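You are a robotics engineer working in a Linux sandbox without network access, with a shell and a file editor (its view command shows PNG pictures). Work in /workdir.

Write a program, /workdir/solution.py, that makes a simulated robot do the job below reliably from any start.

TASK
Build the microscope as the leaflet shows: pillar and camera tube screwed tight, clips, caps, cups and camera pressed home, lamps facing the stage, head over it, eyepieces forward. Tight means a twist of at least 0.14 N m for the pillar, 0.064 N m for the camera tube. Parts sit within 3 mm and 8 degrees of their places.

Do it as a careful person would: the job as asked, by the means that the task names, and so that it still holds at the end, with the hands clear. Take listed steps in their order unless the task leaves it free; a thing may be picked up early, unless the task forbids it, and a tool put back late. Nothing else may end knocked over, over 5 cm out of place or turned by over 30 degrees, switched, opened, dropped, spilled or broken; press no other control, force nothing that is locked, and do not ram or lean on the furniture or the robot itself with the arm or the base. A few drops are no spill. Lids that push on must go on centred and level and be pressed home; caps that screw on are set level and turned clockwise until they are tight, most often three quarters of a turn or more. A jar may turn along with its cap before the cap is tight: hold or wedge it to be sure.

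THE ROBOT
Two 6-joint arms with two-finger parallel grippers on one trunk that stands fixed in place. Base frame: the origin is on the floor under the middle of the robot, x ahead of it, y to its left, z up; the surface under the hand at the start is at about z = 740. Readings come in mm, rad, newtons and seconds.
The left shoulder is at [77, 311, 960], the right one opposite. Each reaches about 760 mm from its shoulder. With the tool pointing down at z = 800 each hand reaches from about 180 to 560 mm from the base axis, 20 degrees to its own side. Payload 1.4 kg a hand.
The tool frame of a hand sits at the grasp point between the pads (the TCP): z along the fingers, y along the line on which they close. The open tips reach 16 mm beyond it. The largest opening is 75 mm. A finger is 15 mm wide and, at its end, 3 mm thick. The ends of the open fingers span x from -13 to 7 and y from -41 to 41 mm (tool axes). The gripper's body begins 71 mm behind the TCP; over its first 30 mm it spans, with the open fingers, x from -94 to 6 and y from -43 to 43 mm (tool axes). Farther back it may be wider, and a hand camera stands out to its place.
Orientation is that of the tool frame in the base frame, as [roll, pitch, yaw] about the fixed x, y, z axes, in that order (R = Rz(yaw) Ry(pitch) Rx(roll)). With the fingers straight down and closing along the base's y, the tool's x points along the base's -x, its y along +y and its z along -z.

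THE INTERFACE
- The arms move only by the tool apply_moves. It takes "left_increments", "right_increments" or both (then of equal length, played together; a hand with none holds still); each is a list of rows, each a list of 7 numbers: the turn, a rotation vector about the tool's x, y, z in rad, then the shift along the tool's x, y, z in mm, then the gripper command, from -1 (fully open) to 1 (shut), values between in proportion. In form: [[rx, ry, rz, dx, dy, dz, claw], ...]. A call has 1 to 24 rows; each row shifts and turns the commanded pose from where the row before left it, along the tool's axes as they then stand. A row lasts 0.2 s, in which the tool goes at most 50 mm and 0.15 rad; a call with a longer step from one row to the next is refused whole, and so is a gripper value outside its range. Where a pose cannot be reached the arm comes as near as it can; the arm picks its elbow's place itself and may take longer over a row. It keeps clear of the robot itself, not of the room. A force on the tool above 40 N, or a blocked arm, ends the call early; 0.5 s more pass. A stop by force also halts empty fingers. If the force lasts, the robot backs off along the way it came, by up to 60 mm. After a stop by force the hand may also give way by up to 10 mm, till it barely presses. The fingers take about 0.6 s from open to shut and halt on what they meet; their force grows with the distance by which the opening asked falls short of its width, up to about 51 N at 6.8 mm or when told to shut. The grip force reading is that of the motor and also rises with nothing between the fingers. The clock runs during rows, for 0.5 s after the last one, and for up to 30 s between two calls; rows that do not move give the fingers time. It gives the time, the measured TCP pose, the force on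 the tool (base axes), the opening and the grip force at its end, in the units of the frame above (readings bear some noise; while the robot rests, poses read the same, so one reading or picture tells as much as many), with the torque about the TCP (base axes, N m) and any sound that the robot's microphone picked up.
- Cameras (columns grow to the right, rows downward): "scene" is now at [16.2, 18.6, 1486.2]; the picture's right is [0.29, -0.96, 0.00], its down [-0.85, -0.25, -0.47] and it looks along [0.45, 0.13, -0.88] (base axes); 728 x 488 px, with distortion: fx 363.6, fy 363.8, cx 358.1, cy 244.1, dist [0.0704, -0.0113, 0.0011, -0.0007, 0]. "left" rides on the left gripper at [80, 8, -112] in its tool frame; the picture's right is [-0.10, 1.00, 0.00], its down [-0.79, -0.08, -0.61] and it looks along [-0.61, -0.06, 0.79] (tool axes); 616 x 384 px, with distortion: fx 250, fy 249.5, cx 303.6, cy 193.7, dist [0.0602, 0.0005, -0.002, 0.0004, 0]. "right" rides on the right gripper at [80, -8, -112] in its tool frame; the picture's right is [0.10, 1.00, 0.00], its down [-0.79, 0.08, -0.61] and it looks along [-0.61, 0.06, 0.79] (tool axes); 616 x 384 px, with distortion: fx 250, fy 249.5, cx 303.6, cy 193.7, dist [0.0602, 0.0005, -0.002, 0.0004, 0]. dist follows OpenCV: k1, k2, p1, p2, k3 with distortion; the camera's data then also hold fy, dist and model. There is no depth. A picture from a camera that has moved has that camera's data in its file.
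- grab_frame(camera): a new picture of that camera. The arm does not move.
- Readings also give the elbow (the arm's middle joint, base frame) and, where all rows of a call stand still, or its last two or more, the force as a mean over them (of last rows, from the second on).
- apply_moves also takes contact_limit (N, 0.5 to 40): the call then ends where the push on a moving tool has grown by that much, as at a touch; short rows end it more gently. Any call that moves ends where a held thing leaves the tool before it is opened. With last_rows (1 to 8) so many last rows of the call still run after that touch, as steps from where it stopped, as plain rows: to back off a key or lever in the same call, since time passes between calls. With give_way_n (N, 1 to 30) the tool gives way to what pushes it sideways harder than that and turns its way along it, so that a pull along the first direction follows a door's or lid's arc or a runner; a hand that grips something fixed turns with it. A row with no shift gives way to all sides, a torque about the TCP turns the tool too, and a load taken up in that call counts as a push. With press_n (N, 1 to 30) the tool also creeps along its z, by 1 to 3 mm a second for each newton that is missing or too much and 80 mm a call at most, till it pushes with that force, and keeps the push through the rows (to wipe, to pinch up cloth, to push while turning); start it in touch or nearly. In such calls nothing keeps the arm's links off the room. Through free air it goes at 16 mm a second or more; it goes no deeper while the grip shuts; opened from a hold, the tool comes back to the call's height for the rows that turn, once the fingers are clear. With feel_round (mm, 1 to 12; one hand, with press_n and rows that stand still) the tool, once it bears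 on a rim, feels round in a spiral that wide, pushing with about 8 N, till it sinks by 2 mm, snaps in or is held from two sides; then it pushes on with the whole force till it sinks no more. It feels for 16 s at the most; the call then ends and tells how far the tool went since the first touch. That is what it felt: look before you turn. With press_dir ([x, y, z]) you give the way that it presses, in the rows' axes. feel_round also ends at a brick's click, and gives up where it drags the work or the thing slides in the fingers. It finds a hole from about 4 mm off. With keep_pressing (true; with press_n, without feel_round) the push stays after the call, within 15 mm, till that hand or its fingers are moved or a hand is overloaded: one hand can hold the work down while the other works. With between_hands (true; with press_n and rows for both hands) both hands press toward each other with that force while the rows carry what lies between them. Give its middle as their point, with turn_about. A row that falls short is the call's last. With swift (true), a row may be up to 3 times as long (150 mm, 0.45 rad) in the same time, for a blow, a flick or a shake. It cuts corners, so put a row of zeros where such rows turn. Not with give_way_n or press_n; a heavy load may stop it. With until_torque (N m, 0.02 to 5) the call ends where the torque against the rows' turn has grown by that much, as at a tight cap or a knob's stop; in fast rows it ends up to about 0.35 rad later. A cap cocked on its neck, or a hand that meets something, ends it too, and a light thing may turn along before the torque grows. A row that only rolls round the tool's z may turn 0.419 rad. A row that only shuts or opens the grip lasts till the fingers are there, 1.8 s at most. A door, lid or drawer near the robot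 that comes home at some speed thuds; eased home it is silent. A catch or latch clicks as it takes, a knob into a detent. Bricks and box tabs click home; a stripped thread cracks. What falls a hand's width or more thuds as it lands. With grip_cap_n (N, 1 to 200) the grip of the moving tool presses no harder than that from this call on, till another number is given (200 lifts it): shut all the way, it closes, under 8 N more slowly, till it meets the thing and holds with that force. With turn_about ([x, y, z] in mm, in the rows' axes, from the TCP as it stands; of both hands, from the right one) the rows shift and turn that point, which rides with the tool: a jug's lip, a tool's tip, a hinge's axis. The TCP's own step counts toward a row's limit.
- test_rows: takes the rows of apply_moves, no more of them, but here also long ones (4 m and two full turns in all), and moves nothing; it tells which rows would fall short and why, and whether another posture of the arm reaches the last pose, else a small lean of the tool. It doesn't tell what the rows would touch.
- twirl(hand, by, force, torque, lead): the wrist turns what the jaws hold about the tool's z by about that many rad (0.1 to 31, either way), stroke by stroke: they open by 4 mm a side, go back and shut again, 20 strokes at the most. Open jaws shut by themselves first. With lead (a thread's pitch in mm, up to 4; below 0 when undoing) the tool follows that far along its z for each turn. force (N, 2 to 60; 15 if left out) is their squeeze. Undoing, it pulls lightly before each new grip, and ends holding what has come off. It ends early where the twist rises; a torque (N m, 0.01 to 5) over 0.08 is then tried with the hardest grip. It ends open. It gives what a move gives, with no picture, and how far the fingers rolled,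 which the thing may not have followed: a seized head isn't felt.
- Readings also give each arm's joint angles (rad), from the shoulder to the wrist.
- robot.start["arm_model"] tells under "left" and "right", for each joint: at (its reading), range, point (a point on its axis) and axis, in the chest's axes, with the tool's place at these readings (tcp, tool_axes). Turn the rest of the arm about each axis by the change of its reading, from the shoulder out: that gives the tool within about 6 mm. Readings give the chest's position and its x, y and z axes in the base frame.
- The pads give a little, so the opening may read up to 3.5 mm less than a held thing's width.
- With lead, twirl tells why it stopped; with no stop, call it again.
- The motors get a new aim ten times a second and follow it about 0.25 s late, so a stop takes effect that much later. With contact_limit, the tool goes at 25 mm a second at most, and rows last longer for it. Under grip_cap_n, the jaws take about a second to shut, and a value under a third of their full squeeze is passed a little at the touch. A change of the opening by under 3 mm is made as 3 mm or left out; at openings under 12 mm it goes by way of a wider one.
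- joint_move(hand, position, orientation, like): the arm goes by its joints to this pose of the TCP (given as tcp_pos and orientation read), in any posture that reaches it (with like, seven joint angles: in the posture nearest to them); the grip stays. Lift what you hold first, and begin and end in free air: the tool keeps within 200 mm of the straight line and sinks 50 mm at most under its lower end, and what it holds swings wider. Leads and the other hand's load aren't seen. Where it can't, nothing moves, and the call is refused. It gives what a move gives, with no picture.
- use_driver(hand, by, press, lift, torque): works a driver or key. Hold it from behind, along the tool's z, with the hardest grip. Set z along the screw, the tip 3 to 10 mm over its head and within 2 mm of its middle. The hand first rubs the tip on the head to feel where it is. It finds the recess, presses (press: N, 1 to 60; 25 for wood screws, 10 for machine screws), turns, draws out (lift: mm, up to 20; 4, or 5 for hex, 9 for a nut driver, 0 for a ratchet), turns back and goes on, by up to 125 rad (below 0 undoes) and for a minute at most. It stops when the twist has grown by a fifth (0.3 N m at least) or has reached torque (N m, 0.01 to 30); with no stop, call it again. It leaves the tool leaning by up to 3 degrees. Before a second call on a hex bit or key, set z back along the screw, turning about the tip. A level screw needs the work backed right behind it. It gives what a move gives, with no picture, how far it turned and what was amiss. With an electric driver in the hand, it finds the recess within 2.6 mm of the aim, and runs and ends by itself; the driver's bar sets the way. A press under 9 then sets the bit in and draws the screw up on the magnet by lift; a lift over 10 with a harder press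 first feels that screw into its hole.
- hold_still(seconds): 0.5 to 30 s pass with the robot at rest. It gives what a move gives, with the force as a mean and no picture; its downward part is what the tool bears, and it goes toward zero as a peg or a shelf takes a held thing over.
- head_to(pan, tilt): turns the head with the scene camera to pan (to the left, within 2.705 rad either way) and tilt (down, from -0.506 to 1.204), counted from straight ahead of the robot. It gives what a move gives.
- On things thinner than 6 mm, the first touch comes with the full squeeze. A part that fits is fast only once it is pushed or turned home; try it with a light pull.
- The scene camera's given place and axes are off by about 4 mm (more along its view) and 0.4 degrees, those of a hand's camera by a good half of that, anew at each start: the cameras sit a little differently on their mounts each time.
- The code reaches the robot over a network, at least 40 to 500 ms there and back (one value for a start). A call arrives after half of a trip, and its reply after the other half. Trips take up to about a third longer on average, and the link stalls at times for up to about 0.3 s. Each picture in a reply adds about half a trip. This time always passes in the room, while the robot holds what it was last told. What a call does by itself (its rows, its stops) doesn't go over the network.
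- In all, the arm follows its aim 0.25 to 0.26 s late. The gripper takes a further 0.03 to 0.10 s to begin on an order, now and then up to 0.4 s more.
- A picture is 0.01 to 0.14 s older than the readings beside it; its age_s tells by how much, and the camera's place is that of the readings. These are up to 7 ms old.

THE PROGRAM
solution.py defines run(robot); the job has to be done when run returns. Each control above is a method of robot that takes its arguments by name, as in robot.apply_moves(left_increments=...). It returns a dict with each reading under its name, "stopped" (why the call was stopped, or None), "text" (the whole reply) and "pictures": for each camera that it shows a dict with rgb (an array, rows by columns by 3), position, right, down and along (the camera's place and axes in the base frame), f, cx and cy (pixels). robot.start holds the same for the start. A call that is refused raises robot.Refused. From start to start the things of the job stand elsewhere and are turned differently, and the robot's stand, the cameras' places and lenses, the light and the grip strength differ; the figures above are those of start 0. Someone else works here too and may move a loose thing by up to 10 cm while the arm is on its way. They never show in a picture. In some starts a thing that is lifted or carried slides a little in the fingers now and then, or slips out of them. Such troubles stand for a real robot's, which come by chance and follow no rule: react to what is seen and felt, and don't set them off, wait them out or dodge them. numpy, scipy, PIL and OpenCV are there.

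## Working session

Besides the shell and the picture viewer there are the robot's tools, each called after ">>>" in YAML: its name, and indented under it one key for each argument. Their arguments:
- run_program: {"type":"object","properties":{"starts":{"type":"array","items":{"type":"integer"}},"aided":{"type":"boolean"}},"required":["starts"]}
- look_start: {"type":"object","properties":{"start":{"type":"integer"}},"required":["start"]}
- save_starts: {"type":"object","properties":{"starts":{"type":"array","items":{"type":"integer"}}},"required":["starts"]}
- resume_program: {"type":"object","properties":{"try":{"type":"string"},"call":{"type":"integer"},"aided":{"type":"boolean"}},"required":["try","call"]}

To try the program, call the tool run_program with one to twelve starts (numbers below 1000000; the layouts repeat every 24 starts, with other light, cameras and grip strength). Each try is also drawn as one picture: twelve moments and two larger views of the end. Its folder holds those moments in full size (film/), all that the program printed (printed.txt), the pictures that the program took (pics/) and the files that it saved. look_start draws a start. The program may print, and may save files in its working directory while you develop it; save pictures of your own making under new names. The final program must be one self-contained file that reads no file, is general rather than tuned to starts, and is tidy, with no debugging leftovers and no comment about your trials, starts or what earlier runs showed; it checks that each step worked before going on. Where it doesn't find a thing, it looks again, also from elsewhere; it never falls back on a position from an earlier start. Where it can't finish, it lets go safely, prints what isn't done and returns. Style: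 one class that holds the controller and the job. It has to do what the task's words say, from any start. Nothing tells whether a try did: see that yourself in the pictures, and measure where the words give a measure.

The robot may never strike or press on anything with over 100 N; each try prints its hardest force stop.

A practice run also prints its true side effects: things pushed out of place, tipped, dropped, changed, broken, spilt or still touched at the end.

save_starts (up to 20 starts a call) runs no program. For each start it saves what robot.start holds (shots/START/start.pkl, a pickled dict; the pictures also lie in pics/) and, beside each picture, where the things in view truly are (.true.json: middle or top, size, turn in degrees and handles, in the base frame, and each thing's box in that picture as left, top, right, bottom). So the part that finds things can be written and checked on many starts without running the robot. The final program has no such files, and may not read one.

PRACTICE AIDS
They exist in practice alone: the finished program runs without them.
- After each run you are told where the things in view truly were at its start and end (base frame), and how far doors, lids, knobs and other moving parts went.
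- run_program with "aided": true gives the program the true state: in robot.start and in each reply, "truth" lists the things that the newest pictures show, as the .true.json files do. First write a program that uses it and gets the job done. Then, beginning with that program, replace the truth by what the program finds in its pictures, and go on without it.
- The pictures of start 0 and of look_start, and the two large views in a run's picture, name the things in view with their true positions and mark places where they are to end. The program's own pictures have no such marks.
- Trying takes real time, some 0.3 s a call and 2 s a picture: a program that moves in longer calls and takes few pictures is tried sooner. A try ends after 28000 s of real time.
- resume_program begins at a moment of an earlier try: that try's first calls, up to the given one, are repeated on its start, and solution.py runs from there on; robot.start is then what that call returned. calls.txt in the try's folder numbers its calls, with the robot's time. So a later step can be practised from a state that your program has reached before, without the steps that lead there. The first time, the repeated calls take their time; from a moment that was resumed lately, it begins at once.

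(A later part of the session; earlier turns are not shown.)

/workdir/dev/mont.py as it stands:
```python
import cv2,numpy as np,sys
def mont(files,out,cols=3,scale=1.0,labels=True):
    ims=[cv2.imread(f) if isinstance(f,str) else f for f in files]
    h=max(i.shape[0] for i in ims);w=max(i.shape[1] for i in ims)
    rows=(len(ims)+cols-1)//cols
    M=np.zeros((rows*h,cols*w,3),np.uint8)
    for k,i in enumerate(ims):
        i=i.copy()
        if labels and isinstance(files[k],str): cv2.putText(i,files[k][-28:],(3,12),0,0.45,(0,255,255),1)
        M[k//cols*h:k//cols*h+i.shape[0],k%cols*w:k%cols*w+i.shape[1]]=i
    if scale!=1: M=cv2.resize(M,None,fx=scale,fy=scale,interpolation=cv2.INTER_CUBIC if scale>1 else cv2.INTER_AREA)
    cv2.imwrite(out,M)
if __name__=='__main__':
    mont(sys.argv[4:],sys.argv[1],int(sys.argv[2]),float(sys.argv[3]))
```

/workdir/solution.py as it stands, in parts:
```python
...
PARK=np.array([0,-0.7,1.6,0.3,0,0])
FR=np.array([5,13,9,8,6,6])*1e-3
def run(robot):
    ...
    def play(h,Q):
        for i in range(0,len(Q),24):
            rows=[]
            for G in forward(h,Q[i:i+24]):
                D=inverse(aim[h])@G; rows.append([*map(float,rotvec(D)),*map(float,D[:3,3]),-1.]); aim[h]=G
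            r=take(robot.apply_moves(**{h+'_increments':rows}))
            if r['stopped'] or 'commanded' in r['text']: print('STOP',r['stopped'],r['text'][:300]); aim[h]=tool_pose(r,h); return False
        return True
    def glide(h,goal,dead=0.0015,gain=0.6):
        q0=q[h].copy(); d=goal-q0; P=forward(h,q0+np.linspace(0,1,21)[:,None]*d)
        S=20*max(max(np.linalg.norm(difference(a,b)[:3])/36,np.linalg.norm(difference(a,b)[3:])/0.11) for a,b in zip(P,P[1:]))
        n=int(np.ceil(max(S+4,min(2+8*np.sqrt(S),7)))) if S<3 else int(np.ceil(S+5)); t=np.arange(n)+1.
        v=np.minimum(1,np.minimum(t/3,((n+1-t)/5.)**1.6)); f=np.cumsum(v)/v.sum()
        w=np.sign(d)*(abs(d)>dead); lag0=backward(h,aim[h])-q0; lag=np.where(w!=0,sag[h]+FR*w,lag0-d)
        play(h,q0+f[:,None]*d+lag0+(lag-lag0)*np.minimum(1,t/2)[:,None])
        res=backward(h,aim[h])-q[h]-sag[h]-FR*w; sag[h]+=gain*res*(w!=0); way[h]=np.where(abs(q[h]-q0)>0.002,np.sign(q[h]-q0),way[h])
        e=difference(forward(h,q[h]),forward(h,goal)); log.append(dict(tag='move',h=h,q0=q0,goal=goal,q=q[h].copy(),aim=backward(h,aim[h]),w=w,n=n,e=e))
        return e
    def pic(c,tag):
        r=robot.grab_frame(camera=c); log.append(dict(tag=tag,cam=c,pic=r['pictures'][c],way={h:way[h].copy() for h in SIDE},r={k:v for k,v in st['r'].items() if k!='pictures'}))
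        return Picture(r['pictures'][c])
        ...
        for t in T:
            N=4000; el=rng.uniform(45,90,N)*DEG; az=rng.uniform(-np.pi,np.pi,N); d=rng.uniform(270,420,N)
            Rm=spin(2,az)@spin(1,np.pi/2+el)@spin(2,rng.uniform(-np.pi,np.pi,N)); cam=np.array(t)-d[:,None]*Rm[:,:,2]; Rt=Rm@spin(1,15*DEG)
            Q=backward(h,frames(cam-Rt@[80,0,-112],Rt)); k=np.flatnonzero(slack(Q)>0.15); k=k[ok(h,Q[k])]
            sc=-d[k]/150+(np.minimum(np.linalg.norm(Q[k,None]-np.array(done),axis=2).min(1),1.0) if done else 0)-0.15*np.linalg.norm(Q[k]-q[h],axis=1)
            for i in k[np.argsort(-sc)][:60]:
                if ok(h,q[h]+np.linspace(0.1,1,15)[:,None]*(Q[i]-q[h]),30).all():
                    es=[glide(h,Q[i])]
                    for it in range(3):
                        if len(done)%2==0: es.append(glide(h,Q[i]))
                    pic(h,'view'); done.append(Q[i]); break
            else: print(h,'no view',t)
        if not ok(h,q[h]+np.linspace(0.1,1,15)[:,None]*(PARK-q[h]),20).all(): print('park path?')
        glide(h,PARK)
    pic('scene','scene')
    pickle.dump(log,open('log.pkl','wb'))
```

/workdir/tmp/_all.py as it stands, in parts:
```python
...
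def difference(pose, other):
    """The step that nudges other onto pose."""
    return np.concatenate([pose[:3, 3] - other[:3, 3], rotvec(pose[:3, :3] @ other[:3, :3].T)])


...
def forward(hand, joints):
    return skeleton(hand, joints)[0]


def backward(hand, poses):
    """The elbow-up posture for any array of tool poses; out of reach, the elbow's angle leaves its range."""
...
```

View /workdir/tmp/a.png

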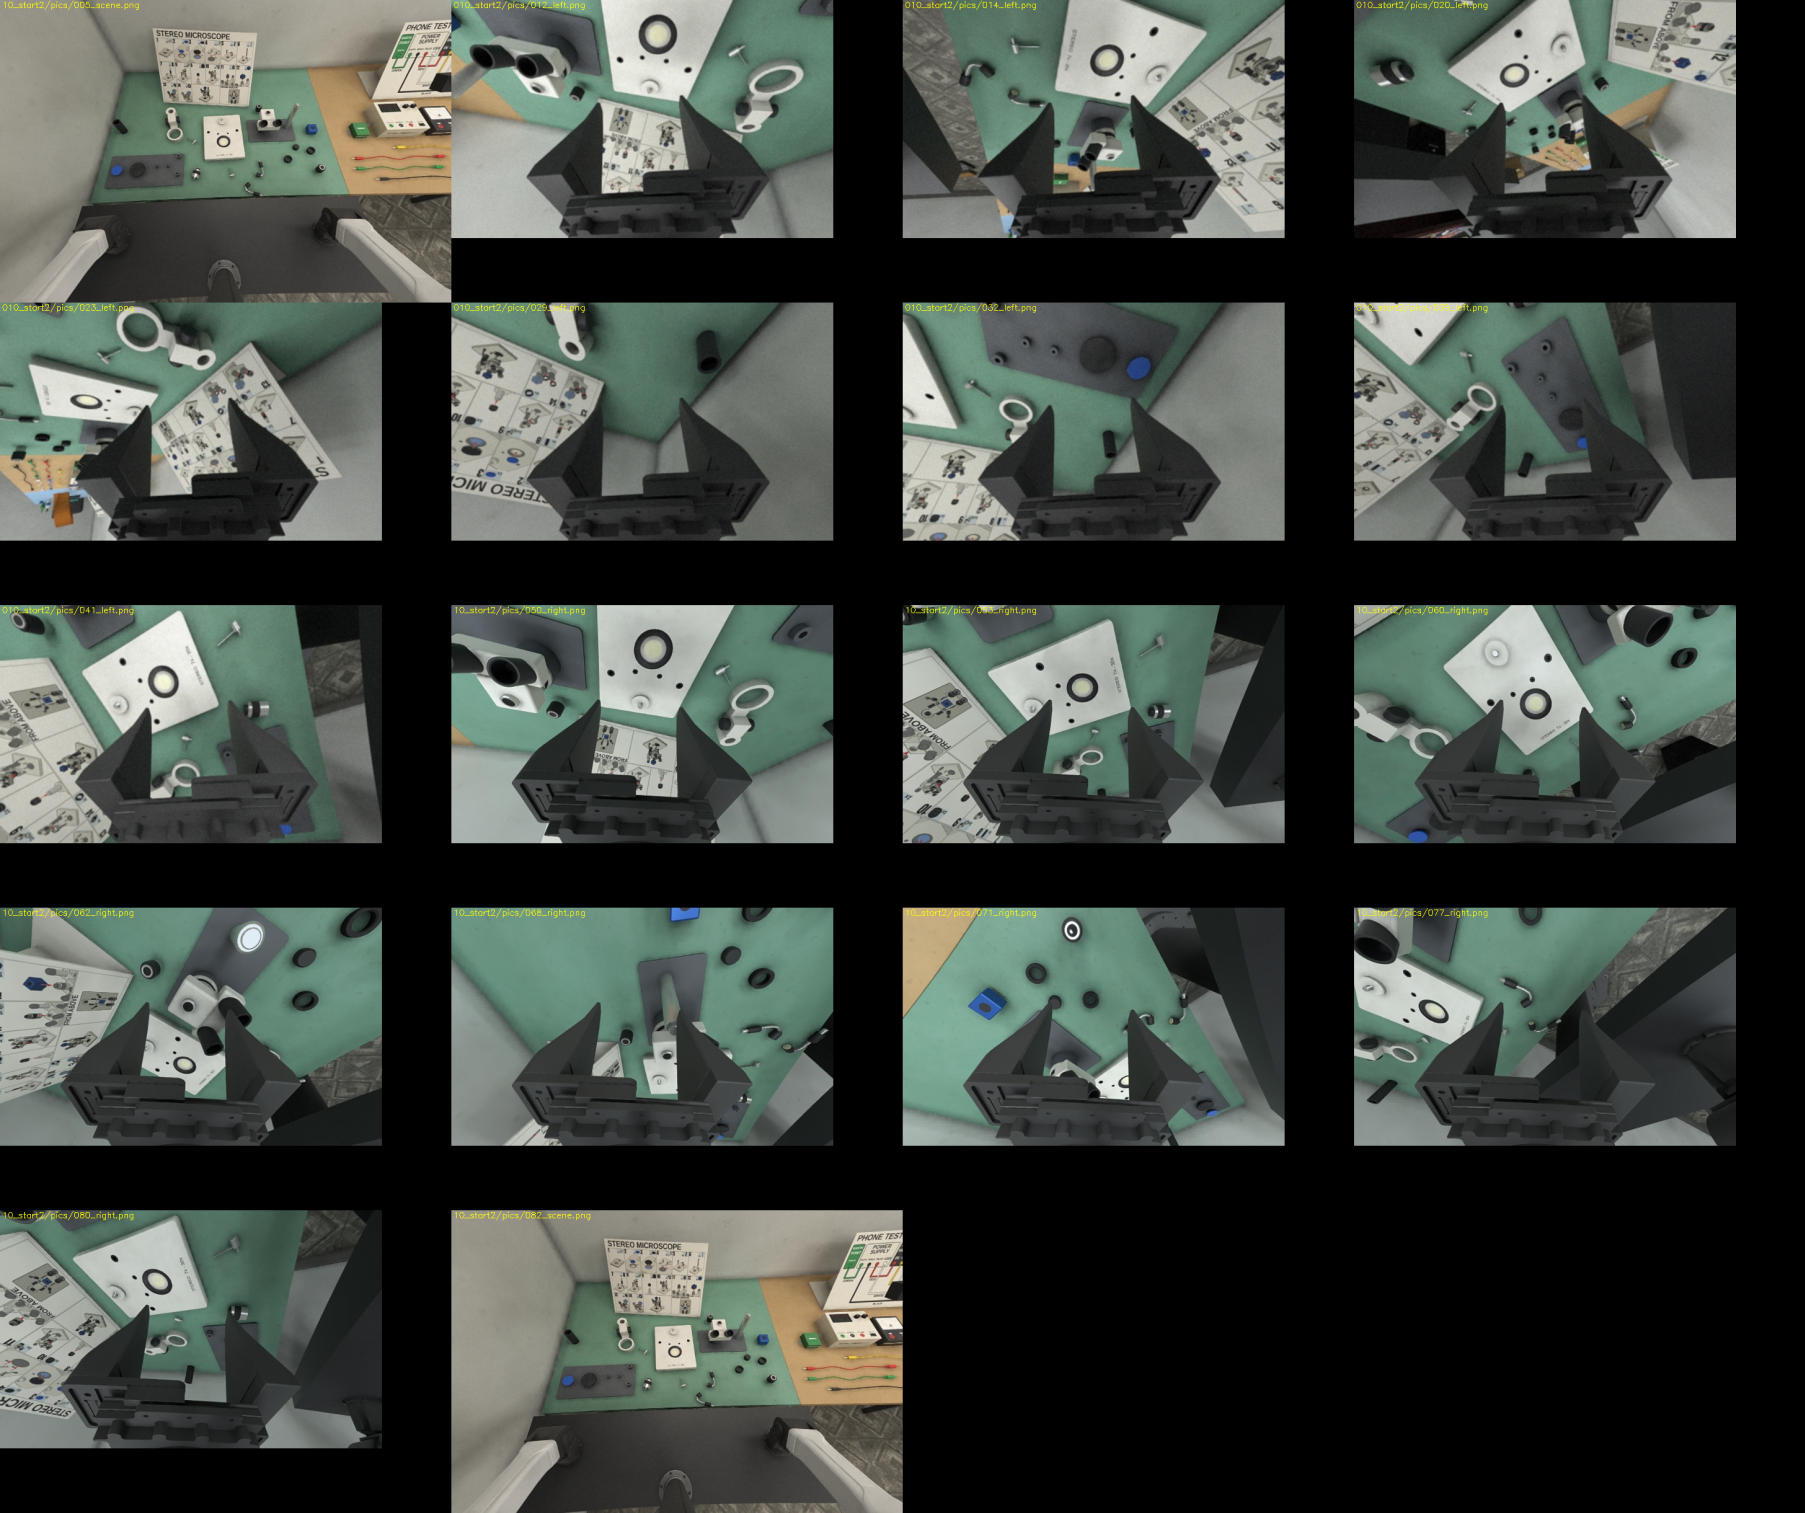

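```bash
cd /workdir && python - <<'E'
s=open('solution.py').read()
s=s.replace('''    def pic(c,tag):''','''    def fine(h,goal,mode):
        q0=q[h].copy(); d=goal-q0; a0=backward(h,aim[h]); w=np.sign(d)*(abs(d)>0.0015)
        if mode==0: step=d; n=4
        elif mode in(1,3): step=(0.9*d+w*FR*1.2*(w!=push[h]))*(w!=0); n=4 if mode==1 else 12
        else: step=d; n=14
        t=(np.arange(n)+1.)/n; Q=a0+np.minimum(1,t*(3 if mode==2 else 1))[:,None]*step
        if mode==2: Q=Q+(np.array([0,1,0,-1]*4)[:n]*(1.15-t)*(t<0.99))[:,None]*FR*2.6*[1,1,-1,1,1,1]
        play(h,Q); push[h]=np.where(w!=0,w,push[h]); way[h]=np.where(abs(q[h]-q0)>0.002,np.sign(q[h]-q0),way[h])
        e=difference(forward(h,q[h]),forward(h,goal)); log.append(dict(tag='fine',mode=mode,h=h,q0=q0,goal=goal,q=q[h].copy(),aim=backward(h,aim[h]),a0=a0,w=w,n=n,e=e))
        return e
    def pic(c,tag):''')
s=s.replace("sag={h","push={}; sag={h").replace("        play(h,q0+f[:,None]","        push[h]=w; play(h,q0+f[:,None]")
s=s.replace('''                    for it in range(3):
                        if len(done)%2==0: es.append(glide(h,Q[i]))''','''                    for it in range(5):
                        if len(done)%2==0: es.append(fine(h,Q[i],(len(done)//2+S)%4))''')
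s=s.replace("FR=np.array([5,13,9,8,6,6])","FR=np.array([4,11,9,7,6,6])")
open('solution.py','w').write(s)
E
python -c "exec(open('/workdir/solution.py').read())"
```

```text
(no output)
```

>>> run_program:
  starts: [0,1,3,4,5,6,7,8,9,10,11,13]

```text
start 0: the program ran to its end; ended at 184 s after 84 calls; force stops 0; side effects: none; picture: runs/011_start0/film.png
truly, at the start (base frame, mm): microscope base middle [455.0, 130.0, 760.0], turned -91.0 degrees; blue filter middle [314.0, 537.0, 755.0], turned -90.0 degrees; stage plate middle [314.0, 457.0, 756.0], turned -90.0 degrees; spot lamp middle [461.0, 598.0, 748.0], turned 132.0 degrees; spot lamp middle [235.0, 143.0, 748.0], turned -15.0 degrees; spacer sleeve middle [605.0, 297.0, 775.0], turned -25.0 degrees; focus arm middle [490.0, 438.0, 763.0], turned -2.0 degrees; microscope head middle [485.0, -49.0, 809.0], turned 69.0 degrees; eyepiece middle [302.0, 34.0, 763.0], turned 71.0 degrees; eyepiece middle [384.0, -10.0, 763.0], turned -113.0 degrees; stage clip middle [406.0, 409.0, 745.0], turned 124.0 degrees; stage clip middle [226.0, 595.0, 745.0], turned 94.0 degrees; pillar middle [528.0, -152.0, 824.0], turned -92.0 degrees; pillar cap middle [332.0, -241.0, 748.0], turned 20.0 degrees; camera tube middle [488.0, -306.0, 755.0], turned -148.0 degrees; microscope camera middle [364.0, -180.0, 758.0], turned 8.0 degrees
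truly, at the end (base frame, mm): microscope base middle [455.0, 130.0, 760.0], turned -91.0 degrees; blue filter middle [314.0, 537.0, 755.0], turned -90.0 degrees; stage plate middle [314.0, 457.0, 756.0], turned -90.0 degrees; spot lamp middle [461.0, 598.0, 748.0], turned 132.0 degrees; spot lamp middle [235.0, 143.0, 748.0], turned -15.0 degrees; spacer sleeve middle [605.0, 297.0, 775.0], turned -25.0 degrees; focus arm middle [490.0, 438.0, 763.0], turned -2.0 degrees; microscope head middle [485.0, -49.0, 809.0], turned 69.0 degrees; eyepiece middle [302.0, 34.0, 763.0], turned 71.0 degrees; eyepiece middle [384.0, -10.0, 763.0], turned -113.0 degrees; stage clip middle [406.0, 409.0, 745.0], turned 124.0 degrees; stage clip middle [226.0, 595.0, 745.0], turned 94.0 degrees; pillar middle [528.0, -152.0, 824.0], turned -92.0 degrees; pillar cap middle [332.0, -241.0, 748.0], turned 20.0 degrees; camera tube middle [488.0, -306.0, 755.0], turned -148.0 degrees; microscope camera middle [364.0, -180.0, 758.0], turned 8.0 degrees

start 1: the program ran to its end; ended at 191 s after 82 calls; force stops 0; side effects: none; picture: runs/011_start1/film.png
truly, at the start (base frame, mm): microscope base middle [477.0, 32.0, 760.0], turned -85.0 degrees; blue filter middle [314.0, 437.0, 755.0], turned -90.0 degrees; stage plate middle [314.0, 357.0, 756.0], turned -90.0 degrees; spot lamp middle [406.0, 304.0, 749.0], turned -136.0 degrees; spot lamp middle [217.0, 173.0, 748.0], turned -2.0 degrees; spacer sleeve middle [581.0, 160.0, 775.0], turned 168.0 degrees; focus arm middle [528.0, 301.0, 763.0], turned -126.0 degrees; microscope head middle [501.0, -168.0, 811.0], turned -90.0 degrees; eyepiece middle [292.0, -184.0, 763.0], turned 124.0 degrees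; eyepiece middle [290.0, 53.0, 763.0], turned -174.0 degrees; stage clip middle [501.0, 416.0, 745.0], turned -33.0 degrees; stage clip middle [365.0, 263.0, 750.0], turned -153.0 degrees; pillar middle [519.0, -268.0, 824.0], turned -90.0 degrees; pillar cap middle [379.0, -164.0, 748.0], turned -174.0 degrees; camera tube middle [307.0, -98.0, 755.0], turned 133.0 degrees; microscope camera middle [370.0, -222.0, 758.0], turned 128.0 degrees
truly, at the end (base frame, mm): microscope base middle [477.0, 32.0, 760.0], turned -85.0 degrees; blue filter middle [314.0, 437.0, 755.0], turned -90.0 degrees; stage plate middle [314.0, 357.0, 756.0], turned -90.0 degrees; spot lamp middle [406.0, 304.0, 749.0], turned -136.0 degrees; spot lamp middle [217.0, 173.0, 748.0], turned -2.0 degrees; spacer sleeve middle [581.0, 160.0, 775.0], turned 168.0 degrees; focus arm middle [528.0, 301.0, 763.0], turned -126.0 degrees; microscope head middle [501.0, -168.0, 811.0], turned -90.0 degrees; eyepiece middle [292.0, -184.0, 763.0], turned 124.0 degrees; eyepiece middle [290.0, 53.0, 763.0], turned -174.0 degrees; stage clip middle [501.0, 416.0, 745.0], turned -33.0 degrees; stage clip middle [365.0, 263.0, 750.0], turned -153.0 degrees; pillar middle [519.0, -268.0, 824.0], turned -90.0 degrees; pillar cap middle [379.0, -164.0, 748.0], turned -174.0 degrees; camera tube middle [307.0, -98.0, 755.0], turned 133.0 degrees; microscope camera middle [370.0, -222.0, 758.0], turned 128.0 degrees

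start 3: the program ran to its end; ended at 185 s after 81 calls; force stops 0; side effects: none; picture: runs/011_start3/film.png
truly, at the start (base frame, mm): microscope base middle [447.0, 43.0, 760.0], turned -95.0 degrees; blue filter middle [244.0, 420.0, 755.0], turned -90.0 degrees; stage plate middle [244.0, 340.0, 756.0], turned -90.0 degrees; spot lamp middle [389.0, 436.0, 748.0], turned -122.0 degrees; spot lamp middle [359.0, 533.0, 748.0], turned 126.0 degrees; spacer sleeve middle [400.0, 189.0, 775.0], turned -53.0 degrees; focus arm middle [563.0, 384.0, 763.0], turned 86.0 degrees; microscope head middle [496.0, -118.0, 807.0], turned -93.0 degrees; eyepiece middle [286.0, 103.0, 763.0], turned 55.0 degrees; eyepiece middle [338.0, -98.0, 763.0], turned -156.0 degrees; stage clip middle [301.0, 441.0, 750.0], turned 96.0 degrees; stage clip middle [209.0, 43.0, 745.0], turned 143.0 degrees; pillar middle [459.0, -255.0, 824.0], turned -90.0 degrees; pillar cap middle [334.0, -265.0, 748.0], turned 80.0 degrees; camera tube middle [268.0, -235.0, 755.0], turned -104.0 degrees; microscope camera middle [293.0, -328.0, 758.0], turned 115.0 degrees
truly, at the end (base frame, mm): microscope base middle [447.0, 43.0, 760.0], turned -95.0 degrees; blue filter middle [244.0, 420.0, 755.0], turned -90.0 degrees; stage plate middle [244.0, 340.0, 756.0], turned -90.0 degrees; spot lamp middle [389.0, 436.0, 748.0], turned -122.0 degrees; spot lamp middle [359.0, 533.0, 748.0], turned 126.0 degrees; spacer sleeve middle [400.0, 189.0, 775.0], turned -53.0 degrees; focus arm middle [563.0, 384.0, 763.0], turned 86.0 degrees; microscope head middle [496.0, -118.0, 807.0], turned -93.0 degrees; eyepiece middle [286.0, 103.0, 763.0], turned 55.0 degrees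; eyepiece middle [338.0, -98.0, 763.0], turned -156.0 degrees; stage clip middle [301.0, 441.0, 750.0], turned 96.0 degrees; stage clip middle [209.0, 43.0, 745.0], turned 143.0 degrees; pillar middle [459.0, -255.0, 824.0], turned -90.0 degrees; pillar cap middle [334.0, -265.0, 748.0], turned 80.0 degrees; camera tube middle [268.0, -235.0, 755.0], turned -104.0 degrees; microscope camera middle [293.0, -328.0, 758.0], turned 115.0 degrees

start 4: the program ran to its end; ended at 187 s after 85 calls; force stops 0; side effects: none; picture: runs/011_start4/film.png
truly, at the start (base frame, mm): microscope base middle [657.0, 16.0, 760.0], turned -176.0 degrees; blue filter middle [398.0, 396.0, 755.0], turned -84.0 degrees; stage plate middle [407.0, 317.0, 756.0], turned -84.0 degrees; spot lamp middle [500.0, 449.0, 749.0], turned -65.0 degrees; spot lamp middle [512.0, 384.0, 748.0], turned 21.0 degrees; spacer sleeve middle [571.0, 209.0, 775.0], turned 117.0 degrees; focus arm middle [593.0, 331.0, 763.0], turned -87.0 degrees; microscope head middle [450.0, -294.0, 802.0], turned -122.0 degrees; eyepiece middle [336.0, 31.0, 763.0], turned -178.0 degrees; eyepiece middle [529.0, -53.0, 763.0], turned 104.0 degrees; stage clip middle [347.0, 263.0, 749.0], turned -129.0 degrees; stage clip middle [459.0, 225.0, 750.0], turned 74.0 degrees; pillar middle [643.0, -321.0, 824.0], turned -90.0 degrees; pillar cap middle [457.0, -400.0, 748.0], turned 24.0 degrees; camera tube middle [404.0, 30.0, 755.0], turned 106.0 degrees; microscope camera middle [504.0, 8.0, 758.0], turned -5.0 degrees
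truly, at the end (base frame, mm): microscope base middle [657.0, 16.0, 760.0], turned -176.0 degrees; blue filter middle [398.0, 396.0, 755.0], turned -84.0 degrees; stage plate middle [407.0, 317.0, 756.0], turned -84.0 degrees; spot lamp middle [500.0, 449.0, 749.0], turned -65.0 degrees; spot lamp middle [512.0, 384.0, 748.0], turned 21.0 degrees; spacer sleeve middle [571.0, 209.0, 775.0], turned 117.0 degrees; focus arm middle [593.0, 331.0, 763.0], turned -87.0 degrees; microscope head middle [450.0, -294.0, 802.0], turned -122.0 degrees; eyepiece middle [336.0, 31.0, 763.0], turned -178.0 degrees; eyepiece middle [529.0, -53.0, 763.0], turned 104.0 degrees; stage clip middle [347.0, 263.0, 749.0], turned -129.0 degrees; stage clip middle [459.0, 225.0, 750.0], turned 74.0 degrees; pillar middle [643.0, -321.0, 824.0], turned -90.0 degrees; pillar cap middle [457.0, -400.0, 748.0], turned 24.0 degrees; camera tube middle [404.0, 30.0, 755.0], turned 106.0 degrees; microscope camera middle [504.0, 8.0, 758.0], turned -5.0 degrees

start 5: the program ran to its end; ended at 185 s after 83 calls; force stops 0; side effects: none; picture: runs/011_start5/film.png
truly, at the start (base frame, mm): microscope base middle [593.0, 158.0, 760.0], turned -98.0 degrees; blue filter middle [415.0, 572.0, 755.0], turned -89.0 degrees; stage plate middle [416.0, 492.0, 756.0], turned -89.0 degrees; spot lamp middle [314.0, 307.0, 748.0], turned -37.0 degrees; spot lamp middle [331.0, 559.0, 752.0], turned -109.0 degrees; spacer sleeve middle [529.0, 535.0, 775.0], turned -31.0 degrees; focus arm middle [632.0, 386.0, 763.0], turned -157.0 degrees; microscope head middle [776.0, -157.0, 802.0], turned -112.0 degrees; eyepiece middle [455.0, -35.0, 763.0], turned 68.0 degrees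; eyepiece middle [371.0, 213.0, 763.0], turned -146.0 degrees; stage clip middle [323.0, 425.0, 745.0], turned 118.0 degrees; stage clip middle [598.0, 529.0, 745.0], turned 52.0 degrees; pillar middle [639.0, -173.0, 824.0], turned -78.0 degrees; pillar cap middle [386.0, -204.0, 748.0], turned -63.0 degrees; camera tube middle [369.0, -142.0, 755.0], turned 7.0 degrees; microscope camera middle [544.0, -303.0, 758.0], turned 98.0 degrees
truly, at the end (base frame, mm): microscope base middle [593.0, 158.0, 760.0], turned -98.0 degrees; blue filter middle [415.0, 572.0, 755.0], turned -89.0 degrees; stage plate middle [416.0, 492.0, 756.0], turned -89.0 degrees; spot lamp middle [314.0, 307.0, 748.0], turned -37.0 degrees; spot lamp middle [331.0, 559.0, 752.0], turned -109.0 degrees; spacer sleeve middle [529.0, 535.0, 775.0], turned -31.0 degrees; focus arm middle [632.0, 386.0, 763.0], turned -157.0 degrees; microscope head middle [776.0, -157.0, 802.0], turned -112.0 degrees; eyepiece middle [455.0, -35.0, 763.0], turned 68.0 degrees; eyepiece middle [371.0, 213.0, 763.0], turned -146.0 degrees; stage clip middle [323.0, 425.0, 745.0], turned 118.0 degrees; stage clip middle [598.0, 529.0, 745.0], turned 52.0 degrees; pillar middle [639.0, -173.0, 824.0], turned -78.0 degrees; pillar cap middle [386.0, -204.0, 748.0], turned -63.0 degrees; camera tube middle [369.0, -142.0, 755.0], turned 7.0 degrees; microscope camera middle [544.0, -303.0, 758.0], turned 98.0 degrees

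start 6: the program ran to its end; ended at 184 s after 81 calls; force stops 0; side effects: none; picture: runs/011_start6/film.png
truly, at the start (base frame, mm): microscope base middle [530.0, 34.0, 760.0], turned -87.0 degrees; blue filter middle [351.0, 464.0, 755.0], turned -89.0 degrees; stage plate middle [352.0, 384.0, 756.0], turned -89.0 degrees; spot lamp middle [293.0, 359.0, 753.0], turned -35.0 degrees; spot lamp middle [391.0, 325.0, 753.0], turned 31.0 degrees; spacer sleeve middle [491.0, 430.0, 775.0], turned -63.0 degrees; focus arm middle [595.0, 259.0, 763.0], turned -19.0 degrees; microscope head middle [738.0, -299.0, 772.0], turned 82.0 degrees; eyepiece middle [298.0, 131.0, 763.0], turned 10.0 degrees; eyepiece middle [375.0, 106.0, 763.0], turned 137.0 degrees; stage clip middle [314.0, 21.0, 745.0], turned 131.0 degrees; stage clip middle [394.0, 471.0, 750.0], turned 9.0 degrees; pillar middle [566.0, -295.0, 824.0], turned -99.0 degrees; pillar cap middle [454.0, -111.0, 748.0], turned 34.0 degrees; camera tube middle [374.0, -318.0, 755.0], turned 108.0 degrees; microscope camera middle [351.0, -110.0, 758.0], turned 165.0 degrees
truly, at the end (base frame, mm): microscope base middle [530.0, 34.0, 760.0], turned -87.0 degrees; blue filter middle [351.0, 464.0, 755.0], turned -89.0 degrees; stage plate middle [352.0, 384.0, 756.0], turned -89.0 degrees; spot lamp middle [293.0, 359.0, 753.0], turned -35.0 degrees; spot lamp middle [391.0, 325.0, 753.0], turned 31.0 degrees; spacer sleeve middle [491.0, 430.0, 775.0], turned -63.0 degrees; focus arm middle [595.0, 259.0, 763.0], turned -19.0 degrees; microscope head middle [738.0, -299.0, 772.0], turned 82.0 degrees; eyepiece middle [298.0, 131.0, 763.0], turned 10.0 degrees;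 eyepiece middle [375.0, 106.0, 763.0], turned 137.0 degrees; stage clip middle [314.0, 21.0, 745.0], turned 131.0 degrees; stage clip middle [394.0, 471.0, 750.0], turned 9.0 degrees; pillar middle [566.0, -295.0, 824.0], turned -99.0 degrees; pillar cap middle [454.0, -111.0, 748.0], turned 34.0 degrees; camera tube middle [374.0, -318.0, 755.0], turned 108.0 degrees; microscope camera middle [351.0, -110.0, 758.0], turned 165.0 degrees

start 7: the program ran to its end; ended at 173 s after 81 calls; force stops 0; side effects: none; picture: runs/011_start7/film.png
truly, at the start (base frame, mm): microscope base middle [488.0, -11.0, 760.0], turned -92.0 degrees; blue filter middle [364.0, 387.0, 755.0], turned -90.0 degrees; stage plate middle [364.0, 307.0, 756.0], turned -90.0 degrees; spot lamp middle [287.0, 174.0, 751.0], turned 68.0 degrees; spot lamp middle [318.0, 113.0, 748.0], turned 97.0 degrees; spacer sleeve middle [312.0, 472.0, 775.0], turned 138.0 degrees; focus arm middle [605.0, 235.0, 763.0], turned 44.0 degrees; microscope head middle [637.0, -248.0, 772.0], turned 27.0 degrees; eyepiece middle [534.0, 118.0, 763.0], turned 149.0 degrees; eyepiece middle [336.0, -474.0, 763.0], turned -11.0 degrees; stage clip middle [338.0, 236.0, 750.0], turned 33.0 degrees; stage clip middle [270.0, 289.0, 745.0], turned 92.0 degrees; pillar middle [547.0, -322.0, 824.0], turned -91.0 degrees; pillar cap middle [301.0, -248.0, 748.0], turned -12.0 degrees; camera tube middle [400.0, -183.0, 755.0], turned -161.0 degrees; microscope camera middle [348.0, -384.0, 758.0], turned -133.0 degrees
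truly, at the end (base frame, mm): microscope base middle [488.0, -11.0, 760.0], turned -92.0 degrees; blue filter middle [364.0, 387.0, 755.0], turned -90.0 degrees; stage plate middle [364.0, 307.0, 756.0], turned -90.0 degrees; spot lamp middle [287.0, 174.0, 751.0], turned 68.0 degrees; spot lamp middle [318.0, 113.0, 748.0], turned 97.0 degrees; spacer sleeve middle [312.0, 472.0, 775.0], turned 138.0 degrees; focus arm middle [605.0, 235.0, 763.0], turned 44.0 degrees; microscope head middle [637.0, -248.0, 772.0], turned 27.0 degrees; eyepiece middle [534.0, 118.0, 763.0], turned 149.0 degrees; eyepiece middle [336.0, -474.0, 763.0], turned -11.0 degrees; stage clip middle [338.0, 236.0, 750.0], turned 33.0 degrees; stage clip middle [270.0, 289.0, 745.0], turned 92.0 degrees; pillar middle [547.0, -322.0, 824.0], turned -91.0 degrees; pillar cap middle [301.0, -248.0, 748.0], turned -12.0 degrees; camera tube middle [400.0, -183.0, 755.0], turned -161.0 degrees; microscope camera middle [348.0, -384.0, 758.0], turned -133.0 degrees

start 8: the program ran to its end; ended at 188 s after 84 calls; force stops 0; side effects: none; picture: runs/011_start8/film.png
truly, at the start (base frame, mm): microscope base middle [531.0, 135.0, 760.0], turned -88.0 degrees; blue filter middle [397.0, 552.0, 755.0], turned -89.0 degrees; stage plate middle [399.0, 472.0, 756.0], turned -89.0 degrees; spot lamp middle [321.0, 405.0, 751.0], turned 40.0 degrees; spot lamp middle [571.0, 284.0, 748.0], turned -81.0 degrees; spacer sleeve middle [521.0, 570.0, 775.0], turned 151.0 degrees; focus arm middle [711.0, 498.0, 763.0], turned 107.0 degrees; microscope head middle [812.0, -232.0, 802.0], turned 95.0 degrees; eyepiece middle [367.0, -182.0, 763.0], turned 166.0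 degrees; eyepiece middle [455.0, -252.0, 763.0], turned -47.0 degrees; stage clip middle [488.0, 498.0, 745.0], turned 38.0 degrees; stage clip middle [322.0, 518.0, 748.0], turned -165.0 degrees; pillar middle [572.0, -189.0, 824.0], turned -95.0 degrees; pillar cap middle [718.0, -132.0, 748.0], turned 89.0 degrees; camera tube middle [352.0, 103.0, 755.0], turned 127.0 degrees; microscope camera middle [435.0, -61.0, 758.0], turned -89.0 degrees
truly, at the end (base frame, mm): microscope base middle [531.0, 135.0, 760.0], turned -88.0 degrees; blue filter middle [397.0, 552.0, 755.0], turned -89.0 degrees; stage plate middle [399.0, 472.0, 756.0], turned -89.0 degrees; spot lamp middle [321.0, 405.0, 751.0], turned 40.0 degrees; spot lamp middle [571.0, 284.0, 748.0], turned -81.0 degrees; spacer sleeve middle [521.0, 570.0, 775.0], turned 151.0 degrees; focus arm middle [711.0, 498.0, 763.0], turned 107.0 degrees; microscope head middle [812.0, -232.0, 802.0], turned 95.0 degrees; eyepiece middle [367.0, -182.0, 763.0], turned 166.0 degrees; eyepiece middle [455.0, -252.0, 763.0], turned -47.0 degrees; stage clip middle [488.0, 498.0, 745.0], turned 38.0 degrees; stage clip middle [322.0, 518.0, 748.0], turned -165.0 degrees; pillar middle [571.0, -189.0, 824.0], turned -94.0 degrees; pillar cap middle [718.0, -132.0, 748.0], turned 89.0 degrees; camera tube middle [352.0, 103.0, 755.0], turned 127.0 degrees; microscope camera middle [435.0, -61.0, 758.0], turned -89.0 degrees

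start 9: the program ran to its end; ended at 180 s after 84 calls; force stops 0; side effects: none; picture: runs/011_start9/film.png
truly, at the start (base frame, mm): microscope base middle [464.0, 89.0, 760.0], turned -86.0 degrees; blue filter middle [319.0, 490.0, 755.0], turned -92.0 degrees; stage plate middle [317.0, 410.0, 756.0], turned -92.0 degrees; spot lamp middle [586.0, 228.0, 748.0], turned -65.0 degrees; spot lamp middle [258.0, 173.0, 748.0], turned 60.0 degrees; spacer sleeve middle [459.0, 458.0, 775.0], turned 15.0 degrees; focus arm middle [554.0, 368.0, 763.0], turned 0.0 degrees; microscope head middle [261.0, 17.0, 802.0], turned -108.0 degrees; eyepiece middle [219.0, 115.0, 763.0], turned 124.0 degrees; eyepiece middle [295.0, -83.0, 763.0], turned -111.0 degrees; stage clip middle [383.0, 403.0, 749.0], turned 9.0 degrees; stage clip middle [660.0, 492.0, 745.0], turned 62.0 degrees; pillar middle [515.0, -207.0, 824.0], turned -95.0 degrees; pillar cap middle [373.0, -359.0, 748.0], turned -22.0 degrees; camera tube middle [357.0, -204.0, 755.0], turned 55.0 degrees; microscope camera middle [372.0, -143.0, 758.0], turned 86.0 degrees
truly, at the end (base frame, mm): microscope base middle [464.0, 89.0, 760.0], turned -86.0 degrees; blue filter middle [319.0, 490.0, 755.0], turned -92.0 degrees; stage plate middle [317.0, 410.0, 756.0], turned -92.0 degrees; spot lamp middle [586.0, 228.0, 748.0], turned -65.0 degrees; spot lamp middle [258.0, 173.0, 748.0], turned 60.0 degrees; spacer sleeve middle [459.0, 458.0, 775.0], turned 15.0 degrees; focus arm middle [554.0, 368.0, 763.0], turned 0.0 degrees; microscope head middle [261.0, 17.0, 802.0], turned -108.0 degrees; eyepiece middle [219.0, 115.0, 763.0], turned 124.0 degrees; eyepiece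 middle [295.0, -83.0, 763.0], turned -111.0 degrees; stage clip middle [383.0, 403.0, 749.0], turned 9.0 degrees; stage clip middle [660.0, 492.0, 745.0], turned 62.0 degrees; pillar middle [515.0, -207.0, 824.0], turned -95.0 degrees; pillar cap middle [373.0, -359.0, 748.0], turned -22.0 degrees; camera tube middle [357.0, -204.0, 755.0], turned 55.0 degrees; microscope camera middle [372.0, -143.0, 758.0], turned 86.0 degrees

start 10: the program ran to its end; ended at 178 s after 81 calls; force stops 0; side effects: none; picture: runs/011_start10/film.png
truly, at the start (base frame, mm): microscope base middle [514.0, 13.0, 760.0], turned -91.0 degrees; blue filter middle [388.0, 403.0, 755.0], turned -91.0 degrees; stage plate middle [386.0, 323.0, 756.0], turned -91.0 degrees; spot lamp middle [477.0, 143.0, 748.0], turned -143.0 degrees; spot lamp middle [334.0, -23.0, 748.0], turned 112.0 degrees; spacer sleeve middle [701.0, 295.0, 775.0], turned -109.0 degrees; focus arm middle [560.0, 253.0, 763.0], turned -1.0 degrees; microscope head middle [648.0, -169.0, 802.0], turned 21.0 degrees; eyepiece middle [275.0, 20.0, 763.0], turned 145.0 degrees; eyepiece middle [367.0, -416.0, 763.0], turned 151.0 degrees; stage clip middle [637.0, 404.0, 745.0], turned 99.0 degrees; stage clip middle [488.0, 244.0, 745.0], turned -113.0 degrees; pillar middle [508.0, -352.0, 824.0], turned -93.0 degrees; pillar cap middle [479.0, -136.0, 748.0], turned -22.0 degrees; camera tube middle [633.0, -438.0, 755.0], turned 7.0 degrees; microscope camera middle [324.0, -120.0, 758.0], turned -11.0 degrees
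truly, at the end (base frame, mm): microscope base middle [514.0, 13.0, 760.0], turned -91.0 degrees; blue filter middle [388.0, 403.0, 755.0], turned -91.0 degrees; stage plate middle [386.0, 323.0, 756.0], turned -91.0 degrees; spot lamp middle [477.0, 143.0, 748.0], turned -143.0 degrees; spot lamp middle [334.0, -23.0, 748.0], turned 112.0 degrees; spacer sleeve middle [701.0, 295.0, 775.0], turned -109.0 degrees; focus arm middle [560.0, 253.0, 763.0], turned -1.0 degrees; microscope head middle [648.0, -169.0, 802.0], turned 21.0 degrees; eyepiece middle [275.0, 20.0, 763.0], turned 145.0 degrees; eyepiece middle [367.0, -416.0, 763.0], turned 151.0 degrees; stage clip middle [637.0, 404.0, 745.0], turned 99.0 degrees; stage clip middle [488.0, 244.0, 745.0], turned -113.0 degrees; pillar middle [508.0, -352.0, 824.0], turned -93.0 degrees; pillar cap middle [479.0, -136.0, 748.0], turned -22.0 degrees; camera tube middle [633.0, -438.0, 755.0], turned 7.0 degrees; microscope camera middle [324.0, -120.0, 758.0], turned -11.0 degrees

start 11: the program ran to its end; ended at 182 s after 82 calls; force stops 0; side effects: none; picture: runs/011_start11/film.png
truly, at the start (base frame, mm): microscope base middle [532.0, 56.0, 760.0], turned -83.0 degrees; blue filter middle [366.0, 447.0, 755.0], turned -82.0 degrees; stage plate middle [378.0, 368.0, 756.0], turned -82.0 degrees; spot lamp middle [312.0, -99.0, 748.0], turned -113.0 degrees; spot lamp middle [573.0, 178.0, 748.0], turned -20.0 degrees; spacer sleeve middle [596.0, 399.0, 775.0], turned 106.0 degrees; focus arm middle [584.0, 282.0, 763.0], turned -105.0 degrees; microscope head middle [680.0, -107.0, 772.0], turned 150.0 degrees; eyepiece middle [291.0, -169.0, 763.0], turned 151.0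 degrees; eyepiece middle [363.0, -313.0, 763.0], turned 102.0 degrees; stage clip middle [332.0, 273.0, 749.0], turned -175.0 degrees; stage clip middle [337.0, 182.0, 750.0], turned 151.0 degrees; pillar middle [582.0, -262.0, 824.0], turned -84.0 degrees; pillar cap middle [426.0, -89.0, 748.0], turned 49.0 degrees; camera tube middle [364.0, 58.0, 755.0], turned 2.0 degrees; microscope camera middle [330.0, -42.0, 758.0], turned -56.0 degrees
truly, at the end (base frame, mm): microscope base middle [532.0, 56.0, 760.0], turned -83.0 degrees; blue filter middle [366.0, 447.0, 755.0], turned -82.0 degrees; stage plate middle [378.0, 368.0, 756.0], turned -82.0 degrees; spot lamp middle [312.0, -99.0, 748.0], turned -113.0 degrees; spot lamp middle [573.0, 178.0, 748.0], turned -20.0 degrees; spacer sleeve middle [596.0, 399.0, 775.0], turned 106.0 degrees; focus arm middle [584.0, 282.0, 763.0], turned -105.0 degrees; microscope head middle [680.0, -107.0, 772.0], turned 150.0 degrees; eyepiece middle [291.0, -169.0, 763.0], turned 151.0 degrees; eyepiece middle [363.0, -313.0, 763.0], turned 102.0 degrees; stage clip middle [332.0, 273.0, 749.0], turned -175.0 degrees; stage clip middle [337.0, 182.0, 750.0], turned 151.0 degrees; pillar middle [582.0, -262.0, 824.0], turned -84.0 degrees; pillar cap middle [426.0, -89.0, 748.0], turned 49.0 degrees; camera tube middle [364.0, 58.0, 755.0], turned 2.0 degrees; microscope camera middle [330.0, -42.0, 758.0], turned -56.0 degrees

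start 13: the program ran to its end; ended at 193 s after 84 calls; force stops 0; side effects: none; picture: runs/011_start13/film.png
truly, at the start (base frame, mm): microscope base middle [598.0, 166.0, 760.0], turned 12.0 degrees; blue filter middle [348.0, 499.0, 755.0], turned -88.0 degrees; stage plate middle [351.0, 419.0, 756.0], turned -88.0 degrees; spot lamp middle [433.0, 241.0, 748.0], turned -178.0 degrees; spot lamp middle [286.0, 164.0, 748.0], turned 154.0 degrees; spacer sleeve middle [578.0, 574.0, 775.0], turned -99.0 degrees; focus arm middle [601.0, 453.0, 763.0], turned 100.0 degrees; microscope head middle [474.0, -204.0, 802.0], turned 89.0 degrees; eyepiece middle [329.0, -68.0, 763.0], turned 86.0 degrees; eyepiece middle [432.0, 121.0, 763.0], turned 26.0 degrees; stage clip middle [471.0, 362.0, 745.0], turned 141.0 degrees; stage clip middle [464.0, 565.0, 745.0], turned -137.0 degrees; pillar middle [559.0, -155.0, 824.0], turned -90.0 degrees; pillar cap middle [375.0, 89.0, 748.0], turned 124.0 degrees; camera tube middle [625.0, -230.0, 755.0], turned 175.0 degrees; microscope camera middle [731.0, -164.0, 758.0], turned 161.0 degrees
truly, at the end (base frame, mm): microscope base middle [598.0, 166.0, 760.0], turned 12.0 degrees; blue filter middle [348.0, 499.0, 755.0], turned -88.0 degrees; stage plate middle [351.0, 419.0, 756.0], turned -88.0 degrees; spot lamp middle [433.0, 241.0, 748.0], turned -178.0 degrees; spot lamp middle [286.0, 164.0, 748.0], turned 154.0 degrees; spacer sleeve middle [578.0, 574.0, 775.0], turned -99.0 degrees; focus arm middle [601.0, 453.0, 763.0], turned 100.0 degrees; microscope head middle [474.0, -204.0, 802.0], turned 89.0 degrees; eyepiece middle [329.0, -68.0, 763.0], turned 86.0 degrees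; eyepiece middle [432.0, 121.0, 763.0], turned 26.0 degrees; stage clip middle [471.0, 362.0, 745.0], turned 141.0 degrees; stage clip middle [464.0, 565.0, 745.0], turned -137.0 degrees; pillar middle [559.0, -155.0, 824.0], turned -90.0 degrees; pillar cap middle [375.0, 89.0, 748.0], turned 124.0 degrees; camera tube middle [625.0, -230.0, 755.0], turned 175.0 degrees; microscope camera middle [731.0, -164.0, 758.0], turned 161.0 degrees
```

```bash
cd /workdir && cp solution.py dev/survey_run.py
cat > dev/t15.py <<'E'
from lib import *
R={m:[] for m in range(4)}; M=[]; J={m:[] for m in range(4)}
for f in glob.glob('runs/011_*'):
    L=pickle.load(open(f+'/log.pkl','rb'))
    for i,e in enumerate(L):
        if e['tag']=='move' and i>3: M.append([*e['e'][:3],*(e['q']-e['goal'])*1e3])
        if e['tag']=='fine' and L[i-1]['tag']=='move': R[e['mode']].append([np.linalg.norm(L[k]['e'][:3]) for k in range(i-1,i+5)]); J[e['mode']].append((L[i+4]['q']-L[i+4]['goal'])*1e3)
print('moves rms',np.sqrt((np.array(M)**2).mean(0)))
for m in R: a=np.array(R[m]); print(m,len(a),'median',np.median(a,0),'90%',np.percentile(a,90,axis=0),'best so far',np.percentile(np.minimum.accumulate(a,1),90,axis=0),np.sqrt((np.array(J[m])**2).mean(0)))
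k=0
for f in glob.glob('runs/011_*')[:2]:
    L=pickle.load(open(f+'/log.pkl','rb'))
    for i,e in enumerate(L):
        if e['tag']=='fine' and e['mode']==3 and k<20: k+=1; print(np.round((e['aim']-e['a0'])*1e3),np.round((e['q']-e['q0'])*1e3),np.round((e['aim']-e['q'])*1e3),e['e'][:3].round(1))
E
python dev/t15.py
```

```text
moves rms [1.82 1.36 2.66 9.01 7.28 8.35 6.29 8.59 6.43]
0 24 median [3.14 1.47 1.04 1.01 1.41 1.62] 90% [5.35 4.13 2.71 2.34 2.42 2.69] best so far [5.35 4.13 2.7  1.8  1.43 1.19] [1.45 3.28 4.56 3.79 1.53 2.42]
1 24 median [2.54 1.59 1.41 1.73 1.24 1.24] 90% [4.33 2.5  2.64 3.13 2.41 2.33] best so far [4.33 2.35 2.   1.98 1.47 1.19] [1.59 2.31 3.95 3.77 2.13 1.84]
2 24 median [2.69 5.47 1.78 1.48 1.86 1.3 ] 90% [4.45 8.67 4.1  2.97 4.13 2.79] best so far [4.45 4.45 2.74 2.16 2.16 1.66] [1.01 3.21 6.11 5.55 2.22 2.1 ]
3 24 median [2.28 1.85 2.39 1.98 1.65 1.43] 90% [5.22 2.91 4.61 4.27 3.19 4.04] best so far [5.22 2.91 2.42 2.26 2.06 1.85] [1.48 2.66 7.63 6.06 2.08 2.85]
[  7. -16. -27.  -0.  11.  -2.] [  4.   2. -22.   9.   3.  -6.] [ 0. -9. -6. -3.  2. -5.] [-0.5  1.4 -1.7]
[ -6.  -5.  14. -16.   2.  10.] [ -4.  -0.   3. -17.  -2.  -1.] [ -2. -14.   5.  -2.   5.   6.] [ 1.2 -1.6 -1.6]
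[ 7. -5.  0. 16.  3.  4.] [ 2. -2.  0. 10.  2.  3.] [  3. -17.   4.   5.   6.   7.] [-0.3  0.3 -1.4]
[-0. -3.  0. -0. -0. -0.] [-1. -4.  2.  1. -2. -1.] [  4. -16.   3.   4.   8.   8.] [-0.7  0.5 -0.5]
[  0.  -0. -13. -10.   3.   2.] [ 0.  0. -1. -1.  4.  1.] [  3. -16.  -9.  -5.   7.   9.] [-0.7 -0.1 -0.3]
[-11.   3.  14.   0. -10. -12.] [-6. 13.  5.  9. -2. -6.] [-5. 10. -1. -3. -3. -5.] [-2.4 -2.1 -4.9]
[  0. -22.   0. -18.   0.   0.] [-3.  0. -7. -8. -2. -1.] [ -2. -12.   7. -12.  -1.  -3.] [ 1.  -0.3 -2.7]
[ 7. -9.  6. -2.  9.  9.] [ 4. -2.  2. -9.  2.  1.] [  1. -19.  11.  -6.   6.   4.] [ 1.2  2.1 -2.2]
[ 0. -7.  4. 14.  0.  0.] [  0. -14.  21.  -2.  -1.  -1.] [  1. -13.  -6.  11.   7.   6.] [-1.7 -0.7 -1.8]
[ -6.  18. -25.   8.  -0.   2.] [ -0.   3. -27.  15.   4.   6.] [-5.  2. -4.  3.  3.  2.] [0.6 1.  4.2]
[ -2.   0.   0. -10.   0.  -3.] [-3.  4. -3. -5. -1. -7.] [-3.  4. -4. -3. -5. -3.] [ 1.6 -0.  -0.3]
[  0. -16.  14.  11.   0.  11.] [-1. -1.  2.  8. -0.  3.] [ -2. -11.   8.  -0.  -4.   5.] [-1.  -0.5 -0.4]
[  0.  -2.   0. -13.   0.   0.] [-1. -2.  3. -8. -2.  0.] [ -1. -10.   5.  -5.  -2.   4.] [ 0.3 -0.3 -0.4]
[  7.  -0. -12.  11.  10.   0.] [ 3.  2. -7.  8.  4.  1.] [  3. -12.   0.  -1.   4.   4.] [0.5 0.1 1. ]
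[  0.  -0.  16. -13.   0.   0.] [-0. -1.  2. -3.  1.  0.] [  3. -11.  15. -11.   3.   4.] [ 0.9 -0.1  1. ]
[  0.   4.   0. -12.   4. -10.] [ 1.  5. -4. -8.  3. -3.] [  3.  13. -10.   2.   9.  -4.] [0.7 1.5 0.4]
[ 0. -0. 13. 12.  0.  0.] [ 1.  4.  2. 10.  6.  0.] [ 2.  9.  1.  4.  3. -4.] [-1.  -1.1 -2. ]
[ -6. -18.   0. -14. -11.   0.] [-1.  0. -1. -9.  1.  1.] [ -3. -10.   2.  -1.  -9.  -5.] [ 1.   0.4 -1.6]
[-0. -5.  2. 11. -4. -0.] [-2. -2.  2.  2. -3. -1.] [ -2. -13.   2.   7. -10.  -4.] [ 0.5 -0.4 -1.4]
[ 0. -4. -0. -0. -2.  0.] [-0. -0.  0. -0. -0. -0.] [ -1. -16.   2.   7. -12.  -4.] [ 0.5 -0.5 -1.4]
```

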